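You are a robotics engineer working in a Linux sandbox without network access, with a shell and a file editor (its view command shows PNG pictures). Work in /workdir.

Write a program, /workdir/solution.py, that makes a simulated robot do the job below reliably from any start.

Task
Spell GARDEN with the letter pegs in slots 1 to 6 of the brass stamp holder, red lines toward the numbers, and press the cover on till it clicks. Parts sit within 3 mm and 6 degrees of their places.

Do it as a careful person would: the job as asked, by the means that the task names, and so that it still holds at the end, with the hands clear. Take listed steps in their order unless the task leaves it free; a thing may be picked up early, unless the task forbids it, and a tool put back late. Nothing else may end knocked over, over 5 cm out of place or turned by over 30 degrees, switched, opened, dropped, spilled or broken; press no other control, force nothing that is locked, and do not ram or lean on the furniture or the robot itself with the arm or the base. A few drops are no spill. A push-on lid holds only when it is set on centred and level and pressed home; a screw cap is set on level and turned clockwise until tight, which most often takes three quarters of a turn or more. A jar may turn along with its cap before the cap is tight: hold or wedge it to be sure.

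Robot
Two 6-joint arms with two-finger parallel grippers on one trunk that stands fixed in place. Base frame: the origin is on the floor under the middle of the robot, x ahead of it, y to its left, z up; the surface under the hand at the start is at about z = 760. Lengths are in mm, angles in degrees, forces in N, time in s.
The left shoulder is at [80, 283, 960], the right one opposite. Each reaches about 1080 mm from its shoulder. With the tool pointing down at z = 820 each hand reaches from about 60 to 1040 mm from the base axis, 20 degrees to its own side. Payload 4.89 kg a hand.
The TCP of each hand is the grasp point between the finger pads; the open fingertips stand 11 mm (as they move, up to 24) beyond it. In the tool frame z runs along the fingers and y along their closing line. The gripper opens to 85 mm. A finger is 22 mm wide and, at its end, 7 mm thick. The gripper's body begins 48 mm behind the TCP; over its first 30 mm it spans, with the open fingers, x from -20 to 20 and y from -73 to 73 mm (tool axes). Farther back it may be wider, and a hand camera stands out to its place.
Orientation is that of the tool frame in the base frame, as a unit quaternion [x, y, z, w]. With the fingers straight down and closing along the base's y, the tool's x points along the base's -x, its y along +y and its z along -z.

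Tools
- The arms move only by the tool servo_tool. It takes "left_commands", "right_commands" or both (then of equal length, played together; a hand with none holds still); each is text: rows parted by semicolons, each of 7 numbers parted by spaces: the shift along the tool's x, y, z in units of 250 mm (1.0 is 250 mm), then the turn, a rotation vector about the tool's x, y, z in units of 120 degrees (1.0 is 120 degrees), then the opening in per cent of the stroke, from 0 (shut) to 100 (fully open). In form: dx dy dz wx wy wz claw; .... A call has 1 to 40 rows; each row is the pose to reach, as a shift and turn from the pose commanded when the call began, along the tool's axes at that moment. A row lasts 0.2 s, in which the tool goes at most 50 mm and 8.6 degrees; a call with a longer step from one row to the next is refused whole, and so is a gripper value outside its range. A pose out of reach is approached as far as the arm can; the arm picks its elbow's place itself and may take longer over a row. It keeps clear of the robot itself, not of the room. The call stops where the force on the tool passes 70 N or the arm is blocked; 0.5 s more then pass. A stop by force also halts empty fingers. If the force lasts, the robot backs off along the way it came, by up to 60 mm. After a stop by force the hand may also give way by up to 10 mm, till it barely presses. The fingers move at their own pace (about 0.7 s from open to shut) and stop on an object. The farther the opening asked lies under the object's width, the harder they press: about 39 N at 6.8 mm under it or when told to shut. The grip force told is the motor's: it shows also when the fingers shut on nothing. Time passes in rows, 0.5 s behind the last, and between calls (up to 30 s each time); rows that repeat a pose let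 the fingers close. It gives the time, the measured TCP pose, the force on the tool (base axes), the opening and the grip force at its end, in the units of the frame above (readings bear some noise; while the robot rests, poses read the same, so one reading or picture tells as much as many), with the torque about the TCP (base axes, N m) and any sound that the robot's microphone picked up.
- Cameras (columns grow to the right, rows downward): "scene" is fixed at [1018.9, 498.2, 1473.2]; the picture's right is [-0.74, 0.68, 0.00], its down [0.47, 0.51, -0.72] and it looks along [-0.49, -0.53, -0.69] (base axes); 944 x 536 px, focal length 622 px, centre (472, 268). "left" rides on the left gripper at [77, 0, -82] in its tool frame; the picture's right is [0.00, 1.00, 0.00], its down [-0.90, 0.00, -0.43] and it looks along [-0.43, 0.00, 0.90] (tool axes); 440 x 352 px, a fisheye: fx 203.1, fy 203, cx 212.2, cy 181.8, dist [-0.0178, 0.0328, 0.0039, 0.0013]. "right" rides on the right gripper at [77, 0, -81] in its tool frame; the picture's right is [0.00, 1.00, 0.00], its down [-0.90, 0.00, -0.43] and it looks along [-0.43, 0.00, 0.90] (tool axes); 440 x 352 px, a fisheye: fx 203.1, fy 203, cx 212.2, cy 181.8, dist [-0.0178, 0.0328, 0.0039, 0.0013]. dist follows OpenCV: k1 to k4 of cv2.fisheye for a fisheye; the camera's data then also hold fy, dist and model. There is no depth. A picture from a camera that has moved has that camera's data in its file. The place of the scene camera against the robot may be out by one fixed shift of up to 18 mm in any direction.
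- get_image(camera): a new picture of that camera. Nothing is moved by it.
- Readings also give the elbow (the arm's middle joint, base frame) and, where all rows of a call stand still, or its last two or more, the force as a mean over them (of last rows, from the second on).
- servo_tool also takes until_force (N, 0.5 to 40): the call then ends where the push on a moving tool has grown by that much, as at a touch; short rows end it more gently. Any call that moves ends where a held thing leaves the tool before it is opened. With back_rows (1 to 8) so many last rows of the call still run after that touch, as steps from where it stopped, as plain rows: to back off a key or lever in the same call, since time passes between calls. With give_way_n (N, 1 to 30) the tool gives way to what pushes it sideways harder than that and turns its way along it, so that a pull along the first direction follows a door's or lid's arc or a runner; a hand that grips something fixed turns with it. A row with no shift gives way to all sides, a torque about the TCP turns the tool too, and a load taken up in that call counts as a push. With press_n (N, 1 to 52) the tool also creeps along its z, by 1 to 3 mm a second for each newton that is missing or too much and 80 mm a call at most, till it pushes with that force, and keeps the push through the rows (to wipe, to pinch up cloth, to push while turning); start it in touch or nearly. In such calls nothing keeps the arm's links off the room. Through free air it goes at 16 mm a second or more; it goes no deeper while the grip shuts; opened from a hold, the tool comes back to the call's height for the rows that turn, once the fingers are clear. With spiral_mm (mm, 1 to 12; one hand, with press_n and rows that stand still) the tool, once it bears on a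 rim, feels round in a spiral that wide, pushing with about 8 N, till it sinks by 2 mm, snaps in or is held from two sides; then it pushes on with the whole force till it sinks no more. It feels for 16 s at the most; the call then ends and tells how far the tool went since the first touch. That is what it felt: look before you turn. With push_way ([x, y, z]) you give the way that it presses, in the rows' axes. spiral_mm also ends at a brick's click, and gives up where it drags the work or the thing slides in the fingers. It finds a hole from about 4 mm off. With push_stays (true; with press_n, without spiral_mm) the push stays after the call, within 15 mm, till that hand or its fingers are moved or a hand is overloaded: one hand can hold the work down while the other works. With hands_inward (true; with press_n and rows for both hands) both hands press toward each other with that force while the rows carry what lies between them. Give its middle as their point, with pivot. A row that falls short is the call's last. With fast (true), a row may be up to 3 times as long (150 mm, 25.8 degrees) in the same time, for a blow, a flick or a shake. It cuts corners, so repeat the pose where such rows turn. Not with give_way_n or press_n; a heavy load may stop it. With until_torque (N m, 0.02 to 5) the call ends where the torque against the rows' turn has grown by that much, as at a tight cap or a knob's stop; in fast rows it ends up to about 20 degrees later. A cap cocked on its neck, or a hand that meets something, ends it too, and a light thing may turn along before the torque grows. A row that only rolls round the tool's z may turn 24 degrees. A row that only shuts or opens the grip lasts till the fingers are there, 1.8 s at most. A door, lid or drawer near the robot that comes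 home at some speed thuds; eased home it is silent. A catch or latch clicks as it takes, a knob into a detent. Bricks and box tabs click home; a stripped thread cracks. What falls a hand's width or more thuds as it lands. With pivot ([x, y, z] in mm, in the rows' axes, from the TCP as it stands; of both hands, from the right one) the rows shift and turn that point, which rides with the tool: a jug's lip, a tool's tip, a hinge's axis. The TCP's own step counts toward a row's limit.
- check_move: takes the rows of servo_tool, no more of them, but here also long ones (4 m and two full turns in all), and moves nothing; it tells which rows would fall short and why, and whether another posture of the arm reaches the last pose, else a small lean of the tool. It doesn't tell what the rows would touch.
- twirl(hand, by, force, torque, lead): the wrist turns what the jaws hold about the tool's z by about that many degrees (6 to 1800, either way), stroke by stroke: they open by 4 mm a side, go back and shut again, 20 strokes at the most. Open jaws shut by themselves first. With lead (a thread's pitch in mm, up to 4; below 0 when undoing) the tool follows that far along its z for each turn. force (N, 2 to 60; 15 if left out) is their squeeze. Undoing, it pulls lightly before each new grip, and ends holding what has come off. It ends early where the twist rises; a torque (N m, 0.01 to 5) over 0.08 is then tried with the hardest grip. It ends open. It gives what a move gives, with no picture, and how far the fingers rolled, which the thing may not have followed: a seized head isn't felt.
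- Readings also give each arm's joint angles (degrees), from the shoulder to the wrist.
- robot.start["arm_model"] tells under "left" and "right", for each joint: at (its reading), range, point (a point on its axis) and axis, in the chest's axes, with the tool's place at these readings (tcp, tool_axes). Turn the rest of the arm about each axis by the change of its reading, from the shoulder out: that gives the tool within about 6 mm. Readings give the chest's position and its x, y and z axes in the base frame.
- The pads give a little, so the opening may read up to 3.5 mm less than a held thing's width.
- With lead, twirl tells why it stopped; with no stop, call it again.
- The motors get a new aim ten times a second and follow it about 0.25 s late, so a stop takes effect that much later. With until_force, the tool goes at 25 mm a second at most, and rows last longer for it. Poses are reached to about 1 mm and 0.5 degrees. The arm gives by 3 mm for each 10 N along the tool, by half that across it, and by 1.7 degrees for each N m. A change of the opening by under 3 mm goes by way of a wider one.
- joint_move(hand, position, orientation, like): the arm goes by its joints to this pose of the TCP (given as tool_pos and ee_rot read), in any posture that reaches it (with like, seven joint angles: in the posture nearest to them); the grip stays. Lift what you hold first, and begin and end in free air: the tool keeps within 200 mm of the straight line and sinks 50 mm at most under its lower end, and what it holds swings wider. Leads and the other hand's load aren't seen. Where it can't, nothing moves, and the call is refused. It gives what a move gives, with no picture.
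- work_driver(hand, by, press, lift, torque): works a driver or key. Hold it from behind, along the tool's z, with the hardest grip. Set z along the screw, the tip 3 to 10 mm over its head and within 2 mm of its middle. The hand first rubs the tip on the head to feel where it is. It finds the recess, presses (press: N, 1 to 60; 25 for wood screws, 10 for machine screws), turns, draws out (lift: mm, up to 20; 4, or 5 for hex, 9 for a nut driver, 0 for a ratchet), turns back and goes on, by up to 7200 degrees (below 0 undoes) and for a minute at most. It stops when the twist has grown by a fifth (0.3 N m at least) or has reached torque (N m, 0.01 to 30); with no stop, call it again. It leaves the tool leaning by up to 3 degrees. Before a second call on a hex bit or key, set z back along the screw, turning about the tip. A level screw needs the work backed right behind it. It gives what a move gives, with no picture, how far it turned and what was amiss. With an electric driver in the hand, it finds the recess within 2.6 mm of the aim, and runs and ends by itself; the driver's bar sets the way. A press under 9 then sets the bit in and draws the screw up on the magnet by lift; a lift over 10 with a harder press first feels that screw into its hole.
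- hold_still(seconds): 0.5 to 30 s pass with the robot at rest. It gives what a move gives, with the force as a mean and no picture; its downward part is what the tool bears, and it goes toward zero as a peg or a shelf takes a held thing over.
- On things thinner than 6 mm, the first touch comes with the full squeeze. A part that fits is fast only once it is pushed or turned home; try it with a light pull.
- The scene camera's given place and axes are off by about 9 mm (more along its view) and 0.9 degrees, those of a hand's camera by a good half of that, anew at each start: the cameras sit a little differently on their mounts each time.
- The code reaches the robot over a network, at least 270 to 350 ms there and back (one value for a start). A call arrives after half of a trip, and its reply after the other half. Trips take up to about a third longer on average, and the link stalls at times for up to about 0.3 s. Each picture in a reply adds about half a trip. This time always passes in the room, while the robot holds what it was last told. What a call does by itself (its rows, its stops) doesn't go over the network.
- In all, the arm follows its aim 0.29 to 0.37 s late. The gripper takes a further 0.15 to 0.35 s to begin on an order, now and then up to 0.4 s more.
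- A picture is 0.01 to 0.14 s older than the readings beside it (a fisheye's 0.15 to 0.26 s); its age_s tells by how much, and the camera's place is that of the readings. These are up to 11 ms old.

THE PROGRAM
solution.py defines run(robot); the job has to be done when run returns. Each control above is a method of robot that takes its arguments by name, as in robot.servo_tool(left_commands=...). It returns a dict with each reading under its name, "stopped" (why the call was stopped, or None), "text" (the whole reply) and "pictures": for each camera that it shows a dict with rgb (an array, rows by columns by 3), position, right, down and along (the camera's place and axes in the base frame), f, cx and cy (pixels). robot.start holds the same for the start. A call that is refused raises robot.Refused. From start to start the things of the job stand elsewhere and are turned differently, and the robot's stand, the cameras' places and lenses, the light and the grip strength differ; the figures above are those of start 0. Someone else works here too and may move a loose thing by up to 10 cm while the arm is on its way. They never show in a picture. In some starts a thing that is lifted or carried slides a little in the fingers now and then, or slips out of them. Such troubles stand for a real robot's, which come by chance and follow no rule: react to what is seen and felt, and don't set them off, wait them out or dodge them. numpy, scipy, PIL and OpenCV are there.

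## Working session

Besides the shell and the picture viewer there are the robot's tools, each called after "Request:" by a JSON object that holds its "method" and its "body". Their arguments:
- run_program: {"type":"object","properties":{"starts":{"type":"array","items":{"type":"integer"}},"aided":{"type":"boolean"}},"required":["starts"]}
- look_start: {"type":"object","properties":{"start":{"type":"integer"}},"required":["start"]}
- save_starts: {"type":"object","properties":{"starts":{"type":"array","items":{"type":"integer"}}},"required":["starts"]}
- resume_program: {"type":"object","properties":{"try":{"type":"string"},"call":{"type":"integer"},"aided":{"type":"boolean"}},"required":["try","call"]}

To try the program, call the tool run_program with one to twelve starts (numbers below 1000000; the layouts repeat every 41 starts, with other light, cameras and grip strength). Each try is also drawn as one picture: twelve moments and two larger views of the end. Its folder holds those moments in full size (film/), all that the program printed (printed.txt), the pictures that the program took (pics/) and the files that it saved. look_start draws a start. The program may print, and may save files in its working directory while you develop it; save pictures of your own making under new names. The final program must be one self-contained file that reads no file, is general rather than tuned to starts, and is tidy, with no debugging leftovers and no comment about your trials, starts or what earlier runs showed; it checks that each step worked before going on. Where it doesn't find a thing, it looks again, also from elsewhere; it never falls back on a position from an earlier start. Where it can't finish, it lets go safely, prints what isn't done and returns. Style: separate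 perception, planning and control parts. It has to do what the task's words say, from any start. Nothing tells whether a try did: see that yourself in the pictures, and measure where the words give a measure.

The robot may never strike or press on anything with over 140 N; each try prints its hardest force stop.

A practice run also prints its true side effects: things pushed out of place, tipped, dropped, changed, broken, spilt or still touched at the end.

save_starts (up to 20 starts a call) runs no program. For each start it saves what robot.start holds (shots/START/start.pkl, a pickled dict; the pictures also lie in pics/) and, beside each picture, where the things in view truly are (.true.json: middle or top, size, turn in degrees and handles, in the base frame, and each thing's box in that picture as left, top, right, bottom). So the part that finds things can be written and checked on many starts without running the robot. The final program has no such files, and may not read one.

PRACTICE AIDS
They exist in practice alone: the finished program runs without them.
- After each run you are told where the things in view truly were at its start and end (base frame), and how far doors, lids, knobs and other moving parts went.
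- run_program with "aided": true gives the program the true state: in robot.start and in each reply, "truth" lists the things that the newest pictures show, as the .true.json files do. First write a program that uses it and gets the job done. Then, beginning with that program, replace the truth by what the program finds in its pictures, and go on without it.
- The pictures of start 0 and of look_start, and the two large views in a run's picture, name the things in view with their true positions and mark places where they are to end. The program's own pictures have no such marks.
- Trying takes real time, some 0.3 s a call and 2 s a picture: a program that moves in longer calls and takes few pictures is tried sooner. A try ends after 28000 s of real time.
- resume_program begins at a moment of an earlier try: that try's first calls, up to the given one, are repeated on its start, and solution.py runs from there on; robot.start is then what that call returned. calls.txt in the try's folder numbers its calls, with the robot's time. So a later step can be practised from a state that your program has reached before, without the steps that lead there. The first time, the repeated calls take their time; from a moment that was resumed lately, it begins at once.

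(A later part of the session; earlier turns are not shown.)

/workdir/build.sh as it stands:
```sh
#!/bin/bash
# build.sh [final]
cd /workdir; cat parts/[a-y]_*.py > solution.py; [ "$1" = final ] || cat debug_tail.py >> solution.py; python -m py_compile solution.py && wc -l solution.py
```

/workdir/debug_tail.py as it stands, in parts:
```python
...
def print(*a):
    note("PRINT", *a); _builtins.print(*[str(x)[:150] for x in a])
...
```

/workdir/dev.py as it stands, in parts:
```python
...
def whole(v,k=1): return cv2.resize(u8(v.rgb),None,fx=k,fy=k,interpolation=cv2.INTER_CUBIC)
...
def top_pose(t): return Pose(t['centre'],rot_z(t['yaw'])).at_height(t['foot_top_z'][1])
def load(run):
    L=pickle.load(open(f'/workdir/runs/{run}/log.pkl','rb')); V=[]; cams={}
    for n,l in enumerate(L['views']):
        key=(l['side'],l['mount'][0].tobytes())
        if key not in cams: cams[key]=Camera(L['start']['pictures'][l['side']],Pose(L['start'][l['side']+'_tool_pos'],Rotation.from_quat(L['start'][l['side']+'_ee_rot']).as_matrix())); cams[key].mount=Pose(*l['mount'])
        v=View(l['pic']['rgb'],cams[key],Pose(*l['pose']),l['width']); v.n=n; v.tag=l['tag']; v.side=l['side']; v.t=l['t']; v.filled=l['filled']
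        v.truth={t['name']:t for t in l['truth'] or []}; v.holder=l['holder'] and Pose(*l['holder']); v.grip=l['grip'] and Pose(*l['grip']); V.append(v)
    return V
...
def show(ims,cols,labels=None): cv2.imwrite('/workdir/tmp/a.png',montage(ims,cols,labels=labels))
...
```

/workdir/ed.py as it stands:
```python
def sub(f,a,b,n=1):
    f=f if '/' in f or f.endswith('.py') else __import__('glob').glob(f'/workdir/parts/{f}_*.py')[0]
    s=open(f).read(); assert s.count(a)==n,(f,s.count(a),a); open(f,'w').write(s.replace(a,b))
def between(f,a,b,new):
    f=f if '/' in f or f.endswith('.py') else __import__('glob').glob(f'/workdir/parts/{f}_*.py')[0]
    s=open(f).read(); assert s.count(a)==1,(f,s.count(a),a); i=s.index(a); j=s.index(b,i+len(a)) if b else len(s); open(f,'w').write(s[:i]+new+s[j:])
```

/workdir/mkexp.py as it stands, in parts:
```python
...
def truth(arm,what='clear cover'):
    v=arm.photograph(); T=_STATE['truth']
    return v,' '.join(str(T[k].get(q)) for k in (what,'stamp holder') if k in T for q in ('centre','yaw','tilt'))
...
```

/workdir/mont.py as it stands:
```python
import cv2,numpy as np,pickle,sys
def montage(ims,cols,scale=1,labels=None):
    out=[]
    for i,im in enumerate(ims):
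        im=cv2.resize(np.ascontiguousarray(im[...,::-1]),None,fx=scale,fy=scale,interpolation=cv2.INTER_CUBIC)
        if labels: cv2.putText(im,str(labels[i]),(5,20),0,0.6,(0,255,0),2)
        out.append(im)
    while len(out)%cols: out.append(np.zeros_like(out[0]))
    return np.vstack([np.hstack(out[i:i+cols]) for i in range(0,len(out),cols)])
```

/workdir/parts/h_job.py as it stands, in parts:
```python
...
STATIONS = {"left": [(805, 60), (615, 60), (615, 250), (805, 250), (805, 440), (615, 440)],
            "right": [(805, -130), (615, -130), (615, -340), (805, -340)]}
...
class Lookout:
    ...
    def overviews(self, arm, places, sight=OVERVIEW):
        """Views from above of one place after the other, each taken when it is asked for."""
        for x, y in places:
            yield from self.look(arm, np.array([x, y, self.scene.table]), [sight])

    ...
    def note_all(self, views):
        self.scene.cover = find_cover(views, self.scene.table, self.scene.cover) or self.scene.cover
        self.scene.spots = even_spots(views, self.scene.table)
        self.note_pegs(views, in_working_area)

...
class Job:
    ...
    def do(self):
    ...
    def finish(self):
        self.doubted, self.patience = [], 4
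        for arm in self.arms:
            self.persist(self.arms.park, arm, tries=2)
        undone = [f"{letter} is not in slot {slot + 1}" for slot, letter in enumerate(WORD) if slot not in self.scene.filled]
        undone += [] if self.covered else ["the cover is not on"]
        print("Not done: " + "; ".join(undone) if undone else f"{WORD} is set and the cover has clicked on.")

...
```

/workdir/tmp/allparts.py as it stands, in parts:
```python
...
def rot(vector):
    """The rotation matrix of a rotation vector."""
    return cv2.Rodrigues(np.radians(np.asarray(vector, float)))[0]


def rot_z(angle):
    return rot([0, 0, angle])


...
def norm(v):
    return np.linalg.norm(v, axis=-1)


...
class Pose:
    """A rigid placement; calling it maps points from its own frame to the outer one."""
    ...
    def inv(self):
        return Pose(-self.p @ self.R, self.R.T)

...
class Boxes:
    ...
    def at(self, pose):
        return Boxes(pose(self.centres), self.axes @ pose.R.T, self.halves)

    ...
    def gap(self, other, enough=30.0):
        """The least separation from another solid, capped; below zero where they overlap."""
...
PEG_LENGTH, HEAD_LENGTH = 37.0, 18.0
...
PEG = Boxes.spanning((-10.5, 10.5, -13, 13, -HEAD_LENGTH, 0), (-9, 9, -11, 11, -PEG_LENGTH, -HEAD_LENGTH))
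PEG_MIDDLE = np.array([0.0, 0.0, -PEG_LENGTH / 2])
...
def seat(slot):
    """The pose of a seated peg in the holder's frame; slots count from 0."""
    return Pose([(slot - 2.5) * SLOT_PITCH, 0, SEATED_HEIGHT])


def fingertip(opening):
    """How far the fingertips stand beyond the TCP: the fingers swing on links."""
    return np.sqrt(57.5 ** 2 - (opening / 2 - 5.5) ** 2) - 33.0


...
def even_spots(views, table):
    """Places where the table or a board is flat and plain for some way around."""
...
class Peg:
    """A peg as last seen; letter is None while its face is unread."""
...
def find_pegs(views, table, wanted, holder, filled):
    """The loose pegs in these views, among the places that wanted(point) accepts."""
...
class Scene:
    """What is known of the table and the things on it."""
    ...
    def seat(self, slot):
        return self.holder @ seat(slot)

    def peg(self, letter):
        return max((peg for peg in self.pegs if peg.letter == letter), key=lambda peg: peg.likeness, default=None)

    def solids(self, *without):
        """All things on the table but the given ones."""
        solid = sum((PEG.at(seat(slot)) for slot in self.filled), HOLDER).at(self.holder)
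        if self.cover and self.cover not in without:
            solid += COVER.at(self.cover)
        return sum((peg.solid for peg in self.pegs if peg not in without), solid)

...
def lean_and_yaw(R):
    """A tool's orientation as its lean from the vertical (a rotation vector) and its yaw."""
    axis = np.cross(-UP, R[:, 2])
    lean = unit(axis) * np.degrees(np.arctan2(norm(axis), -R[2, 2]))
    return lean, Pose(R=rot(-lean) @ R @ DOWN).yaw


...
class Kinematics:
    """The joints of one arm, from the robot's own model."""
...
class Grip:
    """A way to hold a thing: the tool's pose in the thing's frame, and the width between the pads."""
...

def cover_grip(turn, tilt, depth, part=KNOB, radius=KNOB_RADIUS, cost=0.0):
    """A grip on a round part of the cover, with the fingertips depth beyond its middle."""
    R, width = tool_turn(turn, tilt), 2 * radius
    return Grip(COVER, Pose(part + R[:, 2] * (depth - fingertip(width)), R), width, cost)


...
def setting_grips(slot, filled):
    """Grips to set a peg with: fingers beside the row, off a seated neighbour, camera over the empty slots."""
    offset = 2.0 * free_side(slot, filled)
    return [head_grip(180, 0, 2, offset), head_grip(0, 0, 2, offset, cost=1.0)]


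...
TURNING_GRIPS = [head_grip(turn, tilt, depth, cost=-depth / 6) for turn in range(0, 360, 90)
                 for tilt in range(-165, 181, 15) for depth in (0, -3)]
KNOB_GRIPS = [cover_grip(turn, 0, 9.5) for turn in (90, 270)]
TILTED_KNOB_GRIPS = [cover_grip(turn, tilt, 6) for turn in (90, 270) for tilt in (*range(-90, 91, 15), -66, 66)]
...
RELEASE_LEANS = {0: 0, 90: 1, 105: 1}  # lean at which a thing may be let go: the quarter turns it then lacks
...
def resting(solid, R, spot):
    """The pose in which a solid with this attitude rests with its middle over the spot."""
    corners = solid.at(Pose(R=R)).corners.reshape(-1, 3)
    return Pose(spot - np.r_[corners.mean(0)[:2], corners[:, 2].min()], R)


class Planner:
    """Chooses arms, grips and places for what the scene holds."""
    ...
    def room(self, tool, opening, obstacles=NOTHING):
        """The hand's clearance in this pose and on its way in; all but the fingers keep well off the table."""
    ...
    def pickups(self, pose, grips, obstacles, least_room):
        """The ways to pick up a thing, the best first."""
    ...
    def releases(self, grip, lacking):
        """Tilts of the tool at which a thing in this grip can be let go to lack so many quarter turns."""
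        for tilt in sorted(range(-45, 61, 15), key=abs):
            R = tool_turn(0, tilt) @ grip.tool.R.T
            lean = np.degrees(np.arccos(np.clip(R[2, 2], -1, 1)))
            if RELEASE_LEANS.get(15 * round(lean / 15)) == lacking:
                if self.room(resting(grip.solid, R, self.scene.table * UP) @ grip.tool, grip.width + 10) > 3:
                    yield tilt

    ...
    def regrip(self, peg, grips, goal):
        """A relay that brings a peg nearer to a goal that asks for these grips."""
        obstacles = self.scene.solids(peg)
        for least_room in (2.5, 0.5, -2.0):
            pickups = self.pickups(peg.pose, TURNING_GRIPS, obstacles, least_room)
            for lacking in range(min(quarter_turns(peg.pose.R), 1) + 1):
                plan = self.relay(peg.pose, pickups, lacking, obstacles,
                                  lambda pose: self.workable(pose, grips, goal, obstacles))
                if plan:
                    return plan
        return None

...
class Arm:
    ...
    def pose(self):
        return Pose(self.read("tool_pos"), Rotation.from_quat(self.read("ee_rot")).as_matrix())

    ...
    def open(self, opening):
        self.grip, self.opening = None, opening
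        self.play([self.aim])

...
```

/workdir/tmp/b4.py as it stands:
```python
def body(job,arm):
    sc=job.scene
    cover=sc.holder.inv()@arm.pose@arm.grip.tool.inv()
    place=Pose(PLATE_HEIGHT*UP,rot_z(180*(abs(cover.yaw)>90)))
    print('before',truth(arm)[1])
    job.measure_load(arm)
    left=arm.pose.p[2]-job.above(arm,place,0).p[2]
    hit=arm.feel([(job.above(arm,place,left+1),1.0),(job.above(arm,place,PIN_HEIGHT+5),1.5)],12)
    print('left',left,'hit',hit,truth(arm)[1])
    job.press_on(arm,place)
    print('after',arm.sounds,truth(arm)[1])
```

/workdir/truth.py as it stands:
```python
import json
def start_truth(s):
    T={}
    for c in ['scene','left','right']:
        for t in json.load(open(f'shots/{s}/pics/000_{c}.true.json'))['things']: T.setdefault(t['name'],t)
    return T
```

```bash
cd /workdir && python mkexp.py 023_start69 63 tmp/b4.py; sed -n 172,181p runs/023_start69/calls.txt | cut -c1-150; tail -40 runs/027_start74/notes.txt | cut -c1-220
```

```text
2023 solution.py
172 412.8 s servo_tool
173 416.7 s servo_tool
174 417.0 s get_image
175 420.2 s servo_tool
176 420.6 s get_image
177 423.9 s servo_tool
178 426.1 s servo_tool
179 429.9 s servo_tool
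180 433.6 s servo_tool
181 435.6 s servo_tool
 574.6  view0 right _exp/body/truth [652.4  85.9 844.5]
 574.6  PRINT before [654.0, 84.0, 814.0] 148.0 4 [653.0, 79.0, 777.0] -33.0 0
 574.6  view1 right _exp/body/measure_load [652.4  85.9 844.5]
 574.6  < find_held_cover <[653.12  84.48 812.68] yaw 148.6 z[-0.07  0.04  1.  ]> cpu 0.1
 579.2      TRUE letter g peg [610.0, 111.0, 779.0] yaw -33.0 tilt 0 [761.0, 798.0]
 579.2      TRUE letter r peg [647.0, 87.0, 779.0] yaw -33.0 tilt 0 [761.0, 798.0]
 579.2      TRUE letter e peg [684.0, 63.0, 779.0] yaw -33.0 tilt 0 [761.0, 798.0]
 579.2      TRUE clear cover [656.0, 81.0, 826.0] yaw 147.0 tilt 2 [798.0, 854.0]
 579.2    . right 13 {'until_force': 12} [656.3  81.1 855.5] err [ 0.42 -0.71 -0.  ] F [0.4, -0.2, -0.4] M [-0.01, -0.03, 0.05] w 24.6 19.8 []
 579.2  view2 right _exp/body/truth [656.3  81.1 855.5]
 579.2  PRINT left 8.996477939821375 hit False [656.0, 81.0, 826.0] 147.0 2 [654.0, 78.0, 777.0] -33.0 0
 579.2  > press_on [right <[ 0.  0. 24.] yaw 180.0 z[0. 0. 1.]>]
 579.2   > fit_in [right <[ 0.  0. 24.] yaw 180.0 z[0. 0. 1.]> 15.00 5.00]
 581.8        TRUE clear cover [657.0, 82.0, 861.0] yaw 147.0 tilt 2 [833.0, 889.0]
 581.8    view3 right fit_in/sight/measure_load [656.9  81.7 891.1]
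 581.8    < find_held_cover <[655.78  81.2  859.89] yaw 146.7 z[-0.03  0.02  1.  ]> cpu 0.1
 581.8    < track_holder <[655.61  80.91 779.68] yaw -33.0 z[0. 0. 1.]> cpu 0.0
 585.3        TRUE clear cover [657.0, 81.0, 825.0] yaw 148.0 tilt 0 [799.0, 850.0]
 585.3      . right 10 {'until_force': 4} [657.8  80.8 854.4] err [ 0.1   0.02 -0.45] F [-0.2, 0.5, -0.9] M [-0.03, 0.01, 0.02] w 24.6 19.2 []
 585.3    view4 right fit_in/sight/measure_load [657.8  80.8 854.4]
 585.3    < find_held_cover <[655.66  80.55 823.09] yaw 147.2 z[-0.  0.  1.]> cpu 0.1
 585.3    < track_holder <[655.88  80.67 779.68] yaw -32.9 z[0. 0. 1.]> cpu 0.0
 587.3        TRUE clear cover [657.0, 81.0, 823.0] yaw 148.0 tilt 0 [797.0, 848.0]
 587.3      . right 2 {'until_force': 4} [658.   80.8 852.6] err [-0.14 -0.1  -0.38] F [0.4, -0.9, 0.2] M [-0.01, 0.02, 0.01] w 24.6 19.5 []
 589.6        TRUE clear cover [656.0, 81.0, 819.0] yaw 148.0 tilt 1 [793.0, 845.0]
 589.6      . right 11 {'until_force': 8} [657.2  81.5 848.7] err [-0.94  0.6  17.72] F [0.3, 0.3, 0.7] M [0.08, 0.06, -0.05] w 24.6 19.5 ['stopped in row 8 (right hand): the force on the tool changed by as much as was a
 593.2        TRUE clear cover [656.0, 81.0, 805.0] yaw 147.0 tilt 0 [780.0, 830.0]
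 593.2      . right 3 {'press_n': 10, 'spiral_mm': 4} [656.6  80.6 834.6] err [ -1.54  -0.3  -14.1 ] F [0.4, -0.5, 0.7] M [0.03, -0.06, 0.01] w 24.6 20.0 ['the right tool went since the first touch: [-0.2, -0.4, -0.9]', 
 595.1     . right 6 {'until_force': 12} [656.6  80.6 834.5] err [-1.54 -0.3   8.52] F [-0.9, 0.5, 1.4] M [0.08, -0.02, 0.02] w 24.6 19.9 ['stopped in row 6 (right hand): the force on the tool changed by as much as was a
 596.7     . right 1 {} [656.7  80.5 834.5] err [ 0.08 -0.1  -0.  ] F [-0.1, 0.1, 0.6] M [0.01, 0.0, 0.0] w 39.8 0.2 []
 598.2  view5 right _exp/body/truth [659.5  79.  858.6]
 598.2  PRINT after ['heard: snap'] [656.0, 81.0, 805.0] 147.0 0 [654.0, 78.0, 777.0] -33.0 0
 598.2  END real 21 cpu 1
```

Request:
{"method": "resume_program", "body": {"try": "023_start69", "call": 177, "aided": true}}

```text
start 69: the program ran to its end; ended at 446 s after 15 calls; force stops 0; side effects: none; picture: runs/028_start69/film.png
truly, at the start (base frame, mm): stamp holder middle [701.0, -42.0, 777.0], turned -143.0 degrees; letter g peg middle [583.0, 228.0, 786.0], turned 93.0 degrees; letter a peg middle [724.0, 66.0, 778.0], turned -72.0 degrees; letter r peg middle [672.0, -255.0, 786.0], turned -177.0 degrees; letter d peg middle [710.0, 258.0, 786.0], turned 10.0 degrees; letter e peg middle [593.0, 69.0, 770.0], turned -41.0 degrees; letter n peg middle [665.0, -402.0, 786.0], turned -124.0 degrees; clear cover middle [722.0, -307.0, 793.0], turned -92.0 degrees; letter b peg middle [622.0, -304.0, 786.0], turned 91.0 degrees; letter t peg middle [648.0, 233.0, 786.0], turned -3.0 degrees; first letter board middle [655.0, 202.0, 764.0], turned -87.0 degrees; second letter board middle [677.0, -305.0, 764.0], turned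 -92.0 degrees; letter s peg middle [713.0, 203.0, 786.0], turned 178.0 degrees; square acrylic block middle [852.0, -221.0, 770.0], turned -77.0 degrees; long lettering stamp middle [852.0, -221.0, 764.0], turned 103.0 degrees; ink pad lid middle [914.0, -328.0, 766.0], turned -4.0 degrees
truly, at the end (base frame, mm): stamp holder middle [700.0, -43.0, 777.0], turned -143.0 degrees; letter g peg middle [746.0, -12.0, 779.0], turned -143.0 degrees; letter a peg middle [728.0, -25.0, 779.0], turned -143.0 degrees; letter r peg middle [711.0, -38.0, 779.0], turned -143.0 degrees; letter d peg middle [693.0, -51.0, 779.0], turned -143.0 degrees; letter e peg middle [676.0, -65.0, 779.0], turned -143.0 degrees; letter n peg middle [658.0, -78.0, 779.0], turned -143.0 degrees; clear cover middle [702.0, -45.0, 805.0], turned -143.0 degrees; pink ledger card middle [915.0, -17.0, 763.0], turned -82.0 degrees; square acrylic block middle [852.0, -221.0, 770.0], turned -77.0 degrees; long lettering stamp middle [852.0, -221.0, 764.0], turned 103.0 degrees; letter s peg middle [713.0, 203.0, 786.0], turned 178.0 degrees; first letter board middle [655.0, 202.0, 764.0], turned -87.0 degrees; second letter board middle [677.0, -305.0, 764.0], turned -92.0 degrees; letter b peg middle [622.0, -304.0, 786.0], turned 91.0 degrees; scrap paper sheet middle [955.0, 22.0, 763.0], its own corners [[822.0, 169.0, 763.0], [865.0, -154.0, 763.0], [1089.0, -124.0, 763.0], [1046.0, 199.0, 763.0]], 100% lying open
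before [703.0, -43.0, 814.0] -144.0 4 [701.0, -42.0, 777.0] -143.0 0
left 8.734566525175865 hit False [702.0, -43.0, 826.0] -144.0 1 [701.0, -42.0, 777.0] -143.0 0
after ['heard: snap'] [702.0, -45.0, 805.0] -143.0 0 [700.0, -43.0, 777.0] -143.0 0
```

```bash
cd /workdir && awk '$1>395 && $1<520' runs/023_start66/notes.txt | cut -c1-200 | head -120
```

```text
 397.4     view57 left candidate/examine/look [507.5 334.1 852.9]
 397.4     < find_pegs [Peg(E mid [500.5  327.72 771.27] yaw -110.5 z[-0.85 -0.53 -0.  ] like 0.93 ev 1.32)] cpu 0.5
 397.4   < candidate Peg(E mid [500.5  327.72 771.27] yaw -110.5 z[-0.85 -0.53 -0.  ] like 0.93 ev 1.32) cpu 0.7
 397.4   < regrip [Pickup(left w26 open 38 cost 2.3 <[20.79  0.    3.  ] yaw 180.0 z[-0.87  0.   -0.5 ]>) _] cpu 0.5
 397.4   > pick_peg [Peg(E mid [500.5  327.72 771.27] yaw -110.5 z[-0.85 -0.53 -0.  ] like 0.93 ev 1.32)
 403.1    view58 left set_letter/fetch/pick_peg [454.9 298.9 844.7]
 403.1    < confirm_peg Peg(E mid [500.39 327.14 771.21] yaw -148.1 z[-0.85 -0.53 -0.01] like 0.93 ev 1.31) cpu 0.1
 403.1    > take [left <[481.92 315.54 791.68] yaw -147.9 z[ 0.43  0.27 -0.86]>]
 408.3       . left 18 {'until_force': 4} [482.  315.4 792.7] err [ 0.08 -0.14  1.02] F [0.3, -1.0, 0.7] M [0.06, 0.01, 0.06] w 38.2 0.1 []
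 409.9         TRUE letter e peg [501.0, 327.0, 771.0] yaw 14.0 tilt 90 [760.0, 781.0]
 409.9       . left 1 {} [482.  315.4 792.8] err [ 0.04 -0.07  0.61] F [-0.1, -0.5, 0.5] M [-0.02, 0.0, 0.01] w 26.1 30.8 []
 409.9   < pick_peg left cpu 0.1
 409.9   > put_down [left]
 415.1        TRUE letter e peg [573.0, 286.0, 860.0] yaw -92.0 tilt 58 [836.0, 884.0]
 418.8        TRUE letter e peg [697.0, 207.0, 774.0] yaw -84.0 tilt 82 [757.0, 791.0]
 418.8      . left 14 {} [609.8 240.2 859.4] err [ 0.12 -0.47 -0.81] F [0.0, 0.1, 0.7] M [-0.02, -0.01, 0.0] w 14.3 0.0 ['stopped in row 14 (left hand): the held thing left the tool; the commanded pos
 418.8  PRINT set_letter: the left hand lost what it held
 418.8  > search_around [[609.8 240.2 859.4]]
 426.2   view59 left search_around/overviews/look [601.7 175.5 923. ]
 428.7   view60 left search_around/overviews/look [721.3 235.5 924.1]
 431.2   view61 left search_around/overviews/look [602.  295.4 923.6]
 431.2    < letters_seated {0: np.float64(0.40511996591969485), 1: np.float64(-0.30622428798173434), 2: np.float64(0.2618721839088279), 3: np.float64(0.34110564367318846)} cpu 0.0
 431.2    < letters_seated {0: np.float64(0.9568242491688839), 1: np.float64(0.9655676102682041), 2: np.float64(0.9619138496971814), 3: np.float64(0.9541717751323279)} cpu 0.0
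 431.2   < find_holder <[623.66 126.14 780.21] yaw -153.2 z[0. 0. 1.]> cpu 0.2
 431.2   < find_pegs [Peg(S mid [698.85 318.66 786.42] yaw 170.6 z[0. 0. 1.] like 0.97 ev 1.16)
 431.2  > set_letter [4]
 431.2   > candidate [E]
 431.2    > examine [Peg(None mid [696.7  205.23 774.08] yaw -92.5 z[-0.95  0.29  0.07] like 0.92 ev 0.96)]
 440.1     view62 left candidate/examine/look [699.1 196.4 853.9]
 445.0     view63 left candidate/examine/look [750.1 184.5 834.2]
 450.3     view64 left candidate/examine/look [707.8 204.3 855.3]
 450.3     < find_pegs [Peg(E mid [697.57 206.26 773.68] yaw -87.6 z[-0.96  0.26  0.11] like 0.94 ev 1.38)] cpu 1.3
 450.3   < candidate Peg(E mid [697.57 206.26 773.68] yaw -87.6 z[-0.96  0.26  0.11] like 0.94 ev 1.38) cpu 1.5
 450.3   < regrip None cpu 0.2
 450.3  PRINT set_letter: a peg lies where no hand can take it
 450.3  > search_around [[697.57 206.26 773.68]]
 455.1   view65 left search_around/overviews/look [690.4 140.2 921.3]
 457.6   view66 left search_around/overviews/look [810.7 200.5 921.4]
 460.1   view67 left search_around/overviews/look [688.6 261.  922.7]
 460.1    < letters_seated {0: np.float64(0.3136117397032881), 1: np.float64(0.3529659491461529), 2: np.float64(0.4003510978250222), 3: np.float64(0.41064939703981124)} cpu 0.0
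 460.1    < letters_seated {0: np.float64(0.9754330241529311), 1: np.float64(0.9877215763810371), 2: np.float64(0.9798463483138413), 3: np.float64(0.9828754897068762)} cpu 0.0
 460.1   < find_holder <[624.56 126.42 780.21] yaw -153.3 z[0. 0. 1.]> cpu 0.2
 460.1   < find_pegs [Peg(T mid [638.01 355.98 788.23] yaw -9.1 z[0. 0. 1.] like 0.96 ev 0.77)
 460.1  > set_letter [4]
 460.1   > candidate [E]
 460.1    > examine [Peg(E mid [697.37 206.13 773.73] yaw -87.5 z[-0.96  0.26  0.11] like 0.87 ev 0.97)]
 469.1     view68 left candidate/examine/look [698.9 197.3 855.1]
 474.0     view69 left candidate/examine/look [749.6 190.2 834.2]
 479.3     view70 left candidate/examine/look [707.4 205.5 855.5]
 479.3     < find_pegs [Peg(E mid [697.85 206.3  773.84] yaw -92.9 z[-0.96  0.27  0.08] like 0.94 ev 1.38)] cpu 1.5
 479.3   < candidate Peg(E mid [697.85 206.3  773.84] yaw -92.9 z[-0.96  0.27  0.08] like 0.94 ev 1.38) cpu 1.7
 479.3   < regrip None cpu 0.2
 479.3  PRINT set_letter: a peg lies where no hand can take it
 479.3  > search_around [[697.85 206.3  773.84]]
 484.5   view71 left search_around/overviews/look [690.8 140.9 923.3]
 487.0   view72 left search_around/overviews/look [811.7 201.6 920.5]
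 489.5   view73 left search_around/overviews/look [689.  262.3 921.2]
 489.5    < letters_seated {0: np.float64(0.3451788452838908), 1: np.float64(0.3029795870890528), 2: np.float64(0.40807842068284683), 3: np.float64(0.4141690558329783)} cpu 0.0
 489.5    < letters_seated {0: np.float64(0.9758374358083369), 1: np.float64(0.9886243564237915), 2: np.float64(0.9782633717696602), 3: np.float64(0.983201107712972)} cpu 0.0
 489.5   < find_holder <[624.22 126.57 780.21] yaw -153.3 z[0. 0. 1.]> cpu 0.2
 489.5   < find_pegs [Peg(T mid [637.91 356.5  787.98] yaw -9.3 z[0. 0. 1.] like 0.97 ev 0.69)
 489.5  > set_letter [4]
 489.5   > candidate [E]
 489.5    > examine [Peg(E mid [696.85 206.52 774.19] yaw -84.0 z[-0.96  0.26  0.12] like 0.89 ev 0.98)]
 498.4     view74 left candidate/examine/look [699.8 197.  856.7]
 503.2     view75 left candidate/examine/look [750.2 186.4 836.2]
 508.6     view76 left candidate/examine/look [706.6 205.9 857.3]
 508.6     < find_pegs [Peg(E mid [697.93 206.36 773.66] yaw -89.9 z[-0.96  0.26  0.1 ] like 0.94 ev 1.34)] cpu 1.4
 508.6   < candidate Peg(E mid [697.93 206.36 773.66] yaw -89.9 z[-0.96  0.26  0.1 ] like 0.94 ev 1.34) cpu 1.6
 508.6   < regrip None cpu 0.2
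 508.6  PRINT set_letter: a peg lies where no hand can take it
 508.6  > search_around [[697.93 206.36 773.66]]
 513.7   view77 left search_around/overviews/look [689.6 141.8 922. ]
 516.2   view78 left search_around/overviews/look [812.1 203.2 921.6]
 518.7   view79 left search_around/overviews/look [690.1 260.7 922.9]
 518.7    < letters_seated {0: np.float64(0.33057910334099216), 1: np.float64(0.3740375800542431), 2: np.float64(0.39884794161351356), 3: np.float64(0.4140117369171541)} cpu 0.0
 518.7    < letters_seated {0: np.float64(0.9747671564390419), 1: np.float64(0.9881567225746889), 2: np.float64(0.9791679517910171), 3: np.float64(0.9817169665003381)} cpu 0.0
 518.7   < find_holder <[624.27 126.27 780.21] yaw -153.3 z[0. 0. 1.]> cpu 0.2
 518.7   < find_pegs [Peg(T mid [637.93 356.15 787.81] yaw -9.3 z[0. 0. 1.] like 0.96 ev 0.77)
 518.7  > set_letter [4]
 518.7   > candidate [E]
 518.7    > examine [Peg(E mid [697.49 206.05 773.02] yaw -91.2 z[-0.96  0.27  0.09] like 0.90 ev 0.95)]
```

```bash
cd /workdir && cat > t58.py <<'P'
from dev import *
V=load('023_start66')
ims=[whole(V[n],2) for n in (59,60,62,63)]
show(ims,2,[str(n) for n in (59,60,62,63)])
for k,t in V[62].truth.items(): print(k,t.get('centre'),t.get('yaw'),t.get('tilt'),t.get('foot_top_z'))
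P
python t58.py; grep -n "find_pegs" -A6 runs/023_start66/notes.txt | sed -n '/431.2/,+6p' | head -12 | cut -c1-200; cat t46.py
```

```text
stamp holder [623.0, 129.0, 777.0] -153.0 0 [760.0, 795.0]
letter g peg [673.0, 151.0, 779.0] -153.0 0 [761.0, 798.0]
letter a peg [654.0, 141.0, 779.0] -154.0 0 [761.0, 798.0]
letter r peg [634.0, 131.0, 779.0] -153.0 0 [761.0, 798.0]
letter d peg [615.0, 121.0, 779.0] -153.0 0 [761.0, 798.0]
letter e peg [697.0, 207.0, 774.0] -84.0 82 [757.0, 791.0]
letter n peg [592.0, -83.0, 786.0] -119.0 0 [768.0, 805.0]
clear cover [680.0, -248.0, 789.0] 127.0 3 [760.0, 819.0]
letter s peg [699.0, 318.0, 786.0] 171.0 0 [768.0, 805.0]
first letter board [641.0, 324.0, 764.0] -94.0 0 [760.0, 768.0]
letter t peg [638.0, 356.0, 786.0] -10.0 0 [768.0, 805.0]
pink ledger card [865.0, 133.0, 763.0] -82.0 0 [763.0, 763.0]
scrap paper sheet [905.0, 172.0, 763.0] None None None
square acrylic block [802.0, -71.0, 770.0] -77.0 0 [765.0, 775.0]
long lettering stamp [802.0, -71.0, 764.0] 103.0 180 [762.0, 765.0]
craft mat [998.0, 166.0, 761.0] -90.0 0 [760.0, 762.0]
252: 431.2   < find_pegs [Peg(S mid [698.85 318.66 786.42] yaw 170.6 z[0. 0. 1.] like 0.97 ev 1.16)
253-            Peg(T mid [638.07 356.97 786.37] yaw -9.9 z[0. 0. 1.] like 0.96 ev 0.88)
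254-            Peg(None mid [696.7  205.23 774.08] yaw -92.5 z[-0.95  0.29  0.07] like 0.92 ev 0.96)] cpu 4.3
255- 431.2  > set_letter [4]
256- 431.2   > candidate [E]
257- 431.2    > examine [Peg(None mid [696.7  205.23 774.08] yaw -92.5 z[-0.95  0.29  0.07] like 0.92 ev 0.96)]
258- 440.1     view62 left candidate/examine/look [699.1 196.4 853.9]
from dev import *
run='019_start46'; V=load(run); L=pickle.load(open(f'runs/{run}/log.pkl','rb'))
first=[v for v in V if 'first_survey' in v.tag and 'calibrate' not in v.tag]
sc=Scene(); sc.table=760.; sc.holder=V[-1].holder; sc.filled=tuple(range(6)); sc.spots=even_spots(first,760.)
T={}
for v in V: T.update(v.truth)
sc.pegs=[Peg(top_pose(t),k[7].upper()) for k,t in T.items() if 'peg' in k and k[7].upper() in 'STB']
print(sc.holder.p,sc.holder.yaw,len(sc.spots),[(p.letter,p.middle) for p in sc.pegs])
pl=Planner(sc,{s:Kinematics(L['start'],s) for s in ('left','right')})
def chain(pose,verbose=False):
    sc.cover=pose; out=[]
    for i in range(4):
        if pl.cover_delivery(sc.cover): return out+['on']
        plan=pl.cover_relay()
        if not plan: return out+['STUCK']
        place=next(plan[1]); out.append('%s w%.0f even %d lean %.0f -> z%.2f'%(plan[0].side,plan[0].grip.width,sc.even_under(COVER.at(place)),norm(lean_and_yaw((sc.cover@plan[0].grip.tool).R)[0]),place.R[2,2]))
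        if verbose: print(place.p,place.yaw,place.R[:,2])
        sc.cover=place
    return out+['LOOP']
z=np.array([-0.53,0.84,-0.13]); x=rot_z(32)[:,0]; z=unit(z-x*(z@x))
t=time.time(); print(chain(Pose([610.1,-10.7,776.6],np.c_[x,np.cross(z,x),z]),True),time.time()-t)
print(chain(resting(COVER,rot_z(3)@rot([-90,0,0]),np.array([658,33,760.])),True))
rng=np.random.default_rng(0); n=0; stuck=0
while n<100:
    R=rot_z(rng.uniform(0,360))@rot([rng.choice([62,90,103,103]),0,0]); p=resting(COVER,R,np.array([rng.uniform(540,760),rng.uniform(-330,200),760.]))
    sc.cover=None
    if COVER.at(p).gap(sc.solids())<1: continue
    n+=1; t=time.time(); c=chain(p)
    if c[-1]!='on' or len(c)>2 or 'even 0' in str(c): print(p.p,p.R[:,2],'gap %.0f'%COVER.at(p).gap(sc.solids(sc.cover)),c,'%.1f'%(time.time()-t))
```

View /workdir/tmp/a.png

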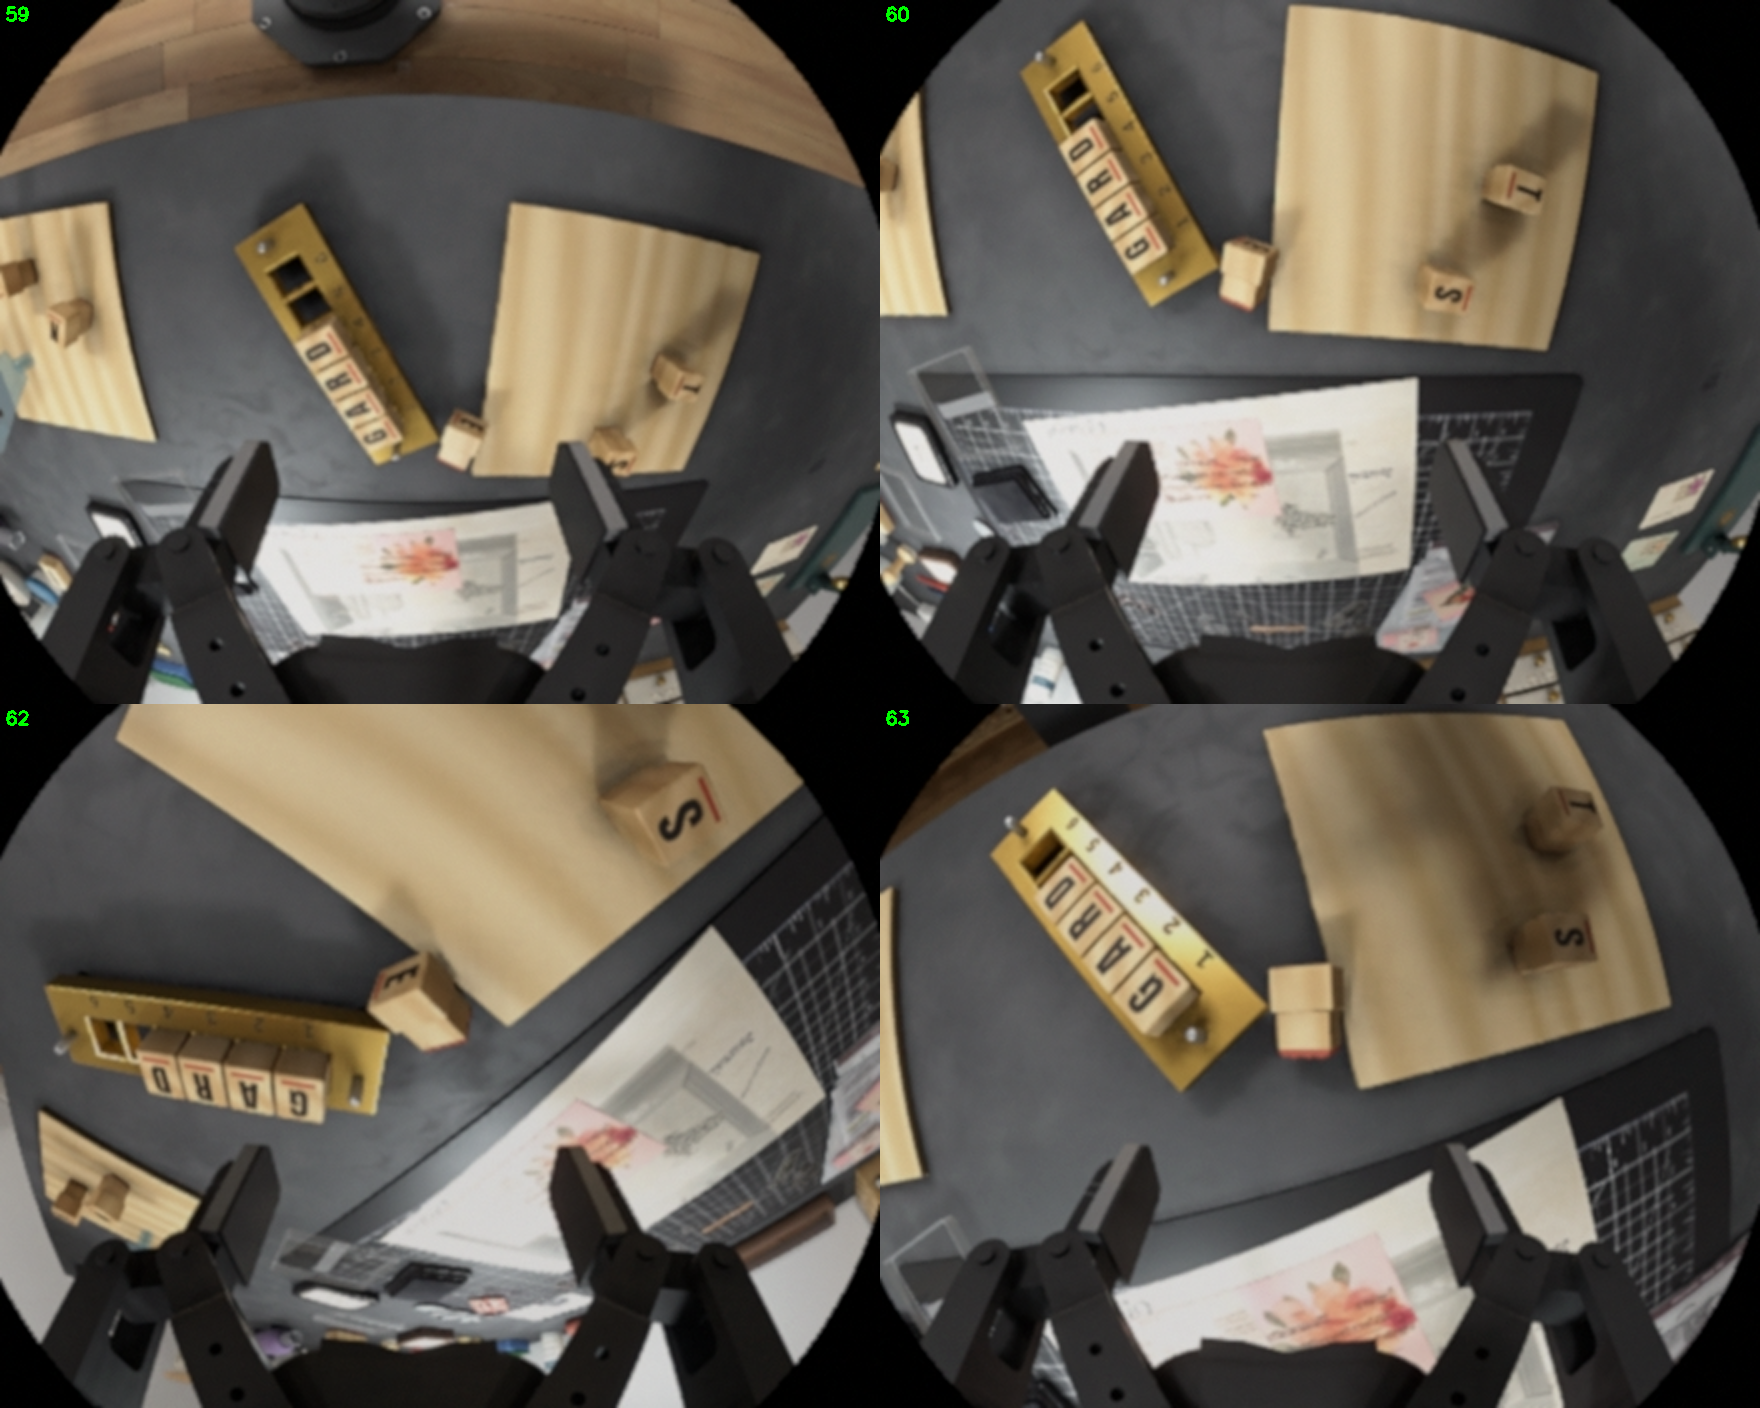

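```bash
cd /workdir && cat > t59.py <<'P'
"""pegs lying close to things: how often has the planner no way?"""
from dev import *
run='023_start66'; V=load(run); L=pickle.load(open(f'runs/{run}/log.pkl','rb'))
first=[v for v in V if 'first_survey' in v.tag and 'calibrate' not in v.tag]
sc=Scene(); sc.table=760.; sc.holder=V[64].holder; sc.filled=tuple(range(4)); sc.spots=even_spots(first,760.)
T={}
for v in V[:64]: T.update(v.truth)
others=[Peg(top_pose(t),k[7].upper()) for k,t in T.items() if 'peg' in k and k[7].upper() in 'STBN']
sc.pegs=list(others); t=T['clear cover']; sc.cover=Pose([t['centre'][0],t['centre'][1],790],rot_z(t['yaw']))
pl=Planner(sc,{s:Kinematics(L['start'],s) for s in ('left','right')})
def plan(peg):
    sc.pegs=others+[peg]
    p=pl.regrip(peg,setting_grips(4,sc.filled),sc.seat(4)); sc.pegs=list(others)
    if not p: return None
    tool=peg.pose@p[0].grip.tool
    return 'w%.0f lean %.0f room %.1f z%.2f'%(p[0].grip.width,norm(lean_and_yaw(tool.R)[0]),pl.room(tool,p[0].opening,sc.solids()),next(p[1]).R[2,2])
E=[p for p in find_pegs(V[62:65],760.,lambda p:norm(p[:2]-[697,206])<75,sc.holder,sc.filled)][0]
print(E.middle,E.pose.R,plan(E))
rng=np.random.default_rng(0); n=0; res=[]; t0=time.time(); solids=sc.solids(); stuck=[]
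N=int(sys.argv[1])
while n<N:
    kind=rng.choice(['flat','flat','flat','rolled','head'])
    R=rot_z(rng.uniform(0,360))@rot([180 if kind=='head' else 90,0,0])@rot_z(90*rng.integers(4)+(rng.choice([-1,1])*rng.uniform(15,40) if kind=='rolled' else 0))
    near=[sc.holder@Pose([rng.uniform(-125,125),rng.uniform(-65,60),0]),sc.cover@Pose([rng.uniform(-120,120),rng.uniform(-50,50),0]),others[rng.integers(len(others))].pose@Pose([rng.uniform(-45,45),rng.uniform(-45,45),0])][k:=rng.choice([0,0,0,1,2])]
    p=resting(PEG,R,np.r_[near.p[:2],760. if k==0 else 768.]); g=PEG.at(p).gap(solids)
    if not 0<g<8: continue
    n+=1; r=plan(Peg(p,'E')); res.append((k,kind,r))
    if not r: stuck.append(p); print('STUCK',k,kind,'gap %.1f'%g,(sc.holder.inv() if k==0 else sc.cover.inv() if k==1 else Pose())(p(PEG_MIDDLE)),(sc.holder.inv() if k==0 else sc.cover.inv() if k==1 else Pose()).R@p.R[:,2])
print('stuck',sum(r[2] is None for r in res),'of',N,'end grips',sum(bool(r[2]) and r[2].startswith('w37') for r in res),'room<0.5',sum(bool(r[2]) and float(r[2].split()[4])<0.5 for r in res),'%.1fs'%(time.time()-t0))
P
python t59.py 150 | tail -45
```

```text
STUCK 1 rolled gap 4.8 [37.46 43.7  -5.34] [-0.72 -0.7   0.  ]
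STUCK 1 rolled gap 2.1 [-74.77 -40.7   -5.95] [-0.28 -0.96  0.  ]
STUCK 0 flat gap 3.5 [-104.39   14.79   -9.71] [-0.21 -0.98  0.  ]
STUCK 2 rolled gap 1.0 [ 569.17 -114.8   782.82] [ 0.96 -0.27  0.  ]
STUCK 0 rolled gap 2.0 [ 21.11 -52.27  -4.13] [-0.74  0.67  0.  ]
STUCK 2 rolled gap 3.3 [666.3  325.23 783.31] [-0.96  0.27  0.  ]
STUCK 0 rolled gap 0.7 [-19.64 -50.87  -3.92] [ 0.33 -0.94  0.  ]
STUCK 0 flat gap 6.4 [-110.01   20.02   -9.71] [0.4  0.92 0.  ]
STUCK 0 rolled gap 1.4 [-110.3    16.2    -3.51] [-0.56 -0.83  0.  ]
STUCK 2 flat gap 3.8 [669.07 366.03 781.  ] [-0.59  0.81  0.  ]
STUCK 2 flat gap 7.0 [720.82 351.84 778.5 ] [ 0.53 -0.85  0.  ]
STUCK 1 flat gap 4.3 [ -7.49 -36.35 -11.5 ] [ 0.97 -0.24  0.  ]
STUCK 2 flat gap 6.8 [ 559.84 -105.99  781.  ] [1.   0.02 0.  ]
STUCK 0 rolled gap 0.9 [ 69.13 -47.28  -4.5 ] [-0.97 -0.26  0.  ]
STUCK 0 flat gap 0.7 [ 53.62 -39.78  -7.21] [1.   0.03 0.  ]
STUCK 0 head gap 1.2 [-88.23  39.88  -1.71] [ 0.  0. -1.]
STUCK 1 flat gap 1.3 [-55.84  36.16 -11.5 ] [-0.9   0.43  0.  ]
STUCK 0 flat gap 0.1 [-14.2   44.27  -9.71] [ 0.72 -0.69  0.  ]
STUCK 0 rolled gap 6.1 [-109.75   37.89   -3.76] [0.96 0.29 0.  ]
STUCK 1 flat gap 3.1 [-43.99  35.45 -11.5 ] [-0.97  0.25  0.  ]
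STUCK 1 rolled gap 5.4 [107.54  22.41  -5.52] [ 0.07 -1.    0.  ]
STUCK 2 flat gap 4.6 [727.37 291.75 778.5 ] [-0.95 -0.32  0.  ]
STUCK 2 flat gap 1.3 [667.64 361.03 778.5 ] [-0.32  0.95  0.  ]
STUCK 2 head gap 6.3 [667.26 359.7  786.5 ] [ 0. -0. -1.]
STUCK 2 flat gap 2.7 [676.25 340.05 778.5 ] [0.06 1.   0.  ]
STUCK 0 rolled gap 5.5 [ 68.68 -52.42  -5.97] [ 0.94 -0.35  0.  ]
STUCK 1 flat gap 2.5 [ 11.24 -37.24 -11.5 ] [-0.91 -0.42  0.  ]
STUCK 2 head gap 2.1 [ 590.41 -113.99  786.5 ] [-0. -0. -1.]
STUCK 1 rolled gap 0.8 [-37.07 -41.91  -5.47] [0.62 0.78 0.  ]
STUCK 2 flat gap 5.8 [ 591.58 -136.57  781.  ] [-0.63 -0.77  0.  ]
STUCK 0 flat gap 0.3 [27.44 39.76 -9.71] [0.92 0.4  0.  ]
STUCK 1 rolled gap 3.1 [21.   42.89 -5.31] [-0.71  0.71  0.  ]
STUCK 0 flat gap 1.6 [-104.19   -6.85   -9.71] [-0.21  0.98  0.  ]
STUCK 1 flat gap 4.7 [-29.66  33.58  -9.  ] [ 1.   -0.08  0.  ]
STUCK 0 rolled gap 0.7 [-105.9   -10.     -5.41] [0.06 1.   0.  ]
STUCK 0 flat gap 4.4 [ 75.07 -45.96  -9.71] [-0.98 -0.17  0.  ]
STUCK 1 head gap 1.3 [ 56.45 -34.73  -3.5 ] [ 0.  0. -1.]
STUCK 2 rolled gap 2.7 [729.18 299.16 784.32] [-1.    0.07  0.  ]
STUCK 0 flat gap 1.1 [28.89 38.72 -7.21] [-0.95 -0.31  0.  ]
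STUCK 0 flat gap 0.5 [-108.65    3.55   -9.71] [0.47 0.88 0.  ]
STUCK 1 rolled gap 4.2 [  6.84 -43.23  -5.34] [-0.45  0.89  0.  ]
STUCK 2 flat gap 2.9 [ 585.87 -120.83  781.  ] [ 1.   -0.05  0.  ]
STUCK 0 flat gap 1.2 [-93.43 -38.45  -7.21] [-0.82  0.58  0.  ]
STUCK 2 flat gap 1.5 [724.1  312.57 781.  ] [0.47 0.88 0.  ]
stuck 50 of 150 end grips 0 room<0.5 9 37.9s
```

```bash
cd /workdir && python - <<'P'
from ed import *
sub('f','''def cover_grip(turn,''','''def end_grip(roll, side, depth, offset):
    """A grip on both ends of a peg, with the fingertips depth beyond its axis and offset across it."""
    R = rot_z(roll) @ rot([90 * side, 0, 0])
    return Grip(PEG, Pose(PEG_MIDDLE + R @ [offset, 0, depth - fingertip(PEG_LENGTH)], R), PEG_LENGTH,
                2.0 + abs(offset) / 6 - depth / 6)


def cover_grip(turn,''')
sub('f','''KNOB_GRIPS = [cover_grip(turn, 0, 9.5)''','''END_GRIPS = [end_grip(roll, side, depth, offset) for roll in range(0, 360, 30) for side in (-1, 1)
             for depth in (0, -3) for offset in (0, -7, 7)]
KNOB_GRIPS = [cover_grip(turn, 0, 9.5)''')
sub('f','self.pickups(peg.pose, TURNING_GRIPS, obstacles, least_room)','self.pickups(peg.pose, TURNING_GRIPS + END_GRIPS, obstacles, least_room)')
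sub('f','''            if RELEASE_LEANS.get(15 * round(lean / 15)) == lacking:''','''            if RELEASE_LEANS.get(15 * round(lean / 15)) == lacking and np.abs(R[2]).max() > 0.95:''')
P
python t59.py 150 | tail -25
```

```text
[697.53 206.31 773.8 ] [[ 0.01  0.28 -0.96]
 [-0.35  0.9   0.26]
 [ 0.94  0.33  0.11]] w37 lean 21 room 8.2 z-0.00
STUCK 2 rolled gap 3.3 [666.3  325.23 783.31] [-0.96  0.27  0.  ]
STUCK 0 head gap 1.2 [-88.23  39.88  -1.71] [ 0.  0. -1.]
STUCK 2 head gap 6.3 [667.26 359.7  786.5 ] [ 0. -0. -1.]
STUCK 2 head gap 2.1 [ 590.41 -113.99  786.5 ] [-0. -0. -1.]
STUCK 1 head gap 1.3 [ 56.45 -34.73  -3.5 ] [ 0.  0. -1.]
stuck 5 of 150 end grips 58 room<0.5 6 61.7s
```

```bash
cd /workdir && awk '$2>415 && $2<433' runs/023_start66/calls.txt; cat > tmp/b5.py <<'P'
def body(job,arm):
    lk=job.lookout
    lk.note_all([v for a in job.arms for v in lk.overviews(a,STATIONS[a.side])])
    job.lookout.first_survey=lambda:None
    job.do(); job.finish()
P
python mkexp.py 023_start66 61 tmp/b5.py
```

```text
164 415.1 s servo_tool
165 418.8 s servo_tool
166 424.1 s servo_tool
167 426.2 s servo_tool
168 426.6 s get_image
169 428.7 s servo_tool
170 429.1 s get_image
171 431.2 s servo_tool
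172 431.5 s get_image
2032 solution.py
```

Request:
{"method": "resume_program", "body": {"try": "023_start66", "call": 172, "aided": true}}

```text
start 66: the program ran to its end; ended at 790 s after 130 calls; force stops 0; side effects: none; picture: runs/029_start66/film.png
truly, at the start (base frame, mm): stamp holder middle [623.0, 130.0, 777.0], turned -153.0 degrees; letter g peg middle [679.0, 419.0, 786.0], turned -65.0 degrees; letter a peg middle [582.0, 291.0, 786.0], turned 68.0 degrees; letter r peg middle [524.0, -274.0, 770.0], turned -95.0 degrees; letter d peg middle [488.0, 261.0, 770.0], turned 165.0 degrees; letter e peg middle [501.0, 328.0, 770.0], turned 33.0 degrees; letter n peg middle [592.0, -83.0, 786.0], turned -119.0 degrees; clear cover middle [680.0, -248.0, 789.0], turned 127.0 degrees; letter b peg middle [553.0, -142.0, 786.0], turned 89.0 degrees; second letter board middle [608.0, -145.0, 764.0], turned -94.0 degrees; letter t peg middle [638.0, 356.0, 786.0], turned -10.0 degrees; first letter board middle [641.0, 324.0, 764.0], turned -94.0 degrees; letter s peg middle [699.0, 318.0, 786.0], turned 171.0 degrees; square acrylic block middle [802.0, -71.0, 770.0], turned -77.0 degrees; long lettering stamp middle [802.0, -71.0, 764.0], turned 103.0 degrees
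truly, at the end (base frame, mm): stamp holder middle [622.0, 127.0, 777.0], turned -153.0 degrees; letter g peg middle [672.0, 150.0, 779.0], turned -153.0 degrees; letter a peg middle [653.0, 139.0, 779.0], turned -153.0 degrees; letter r peg middle [633.0, 129.0, 779.0], turned -153.0 degrees; letter d peg middle [614.0, 119.0, 779.0], turned -153.0 degrees; letter e peg middle [594.0, 109.0, 779.0], turned -153.0 degrees; letter n peg middle [575.0, 99.0, 779.0], turned -153.0 degrees; clear cover middle [624.0, 124.0, 805.0], turned -153.0 degrees; letter t peg middle [638.0, 356.0, 786.0], turned -10.0 degrees; first letter board middle [641.0, 324.0, 764.0], turned -94.0 degrees; letter s peg middle [699.0, 318.0, 786.0], turned 171.0 degrees; white tag middle [790.0, -510.0, 760.0], turned -96.0 degrees; letter b peg middle [553.0, -142.0, 786.0], turned 89.0 degrees
truly, parts that move: heat tool switch slides from 0 (shut) to 12 (open) mm: 0 at the start, 0 to 0 on the way, 0 at the end
set_cover: the right hand lost what it held
GARDEN is set and the cover has clicked on.
```

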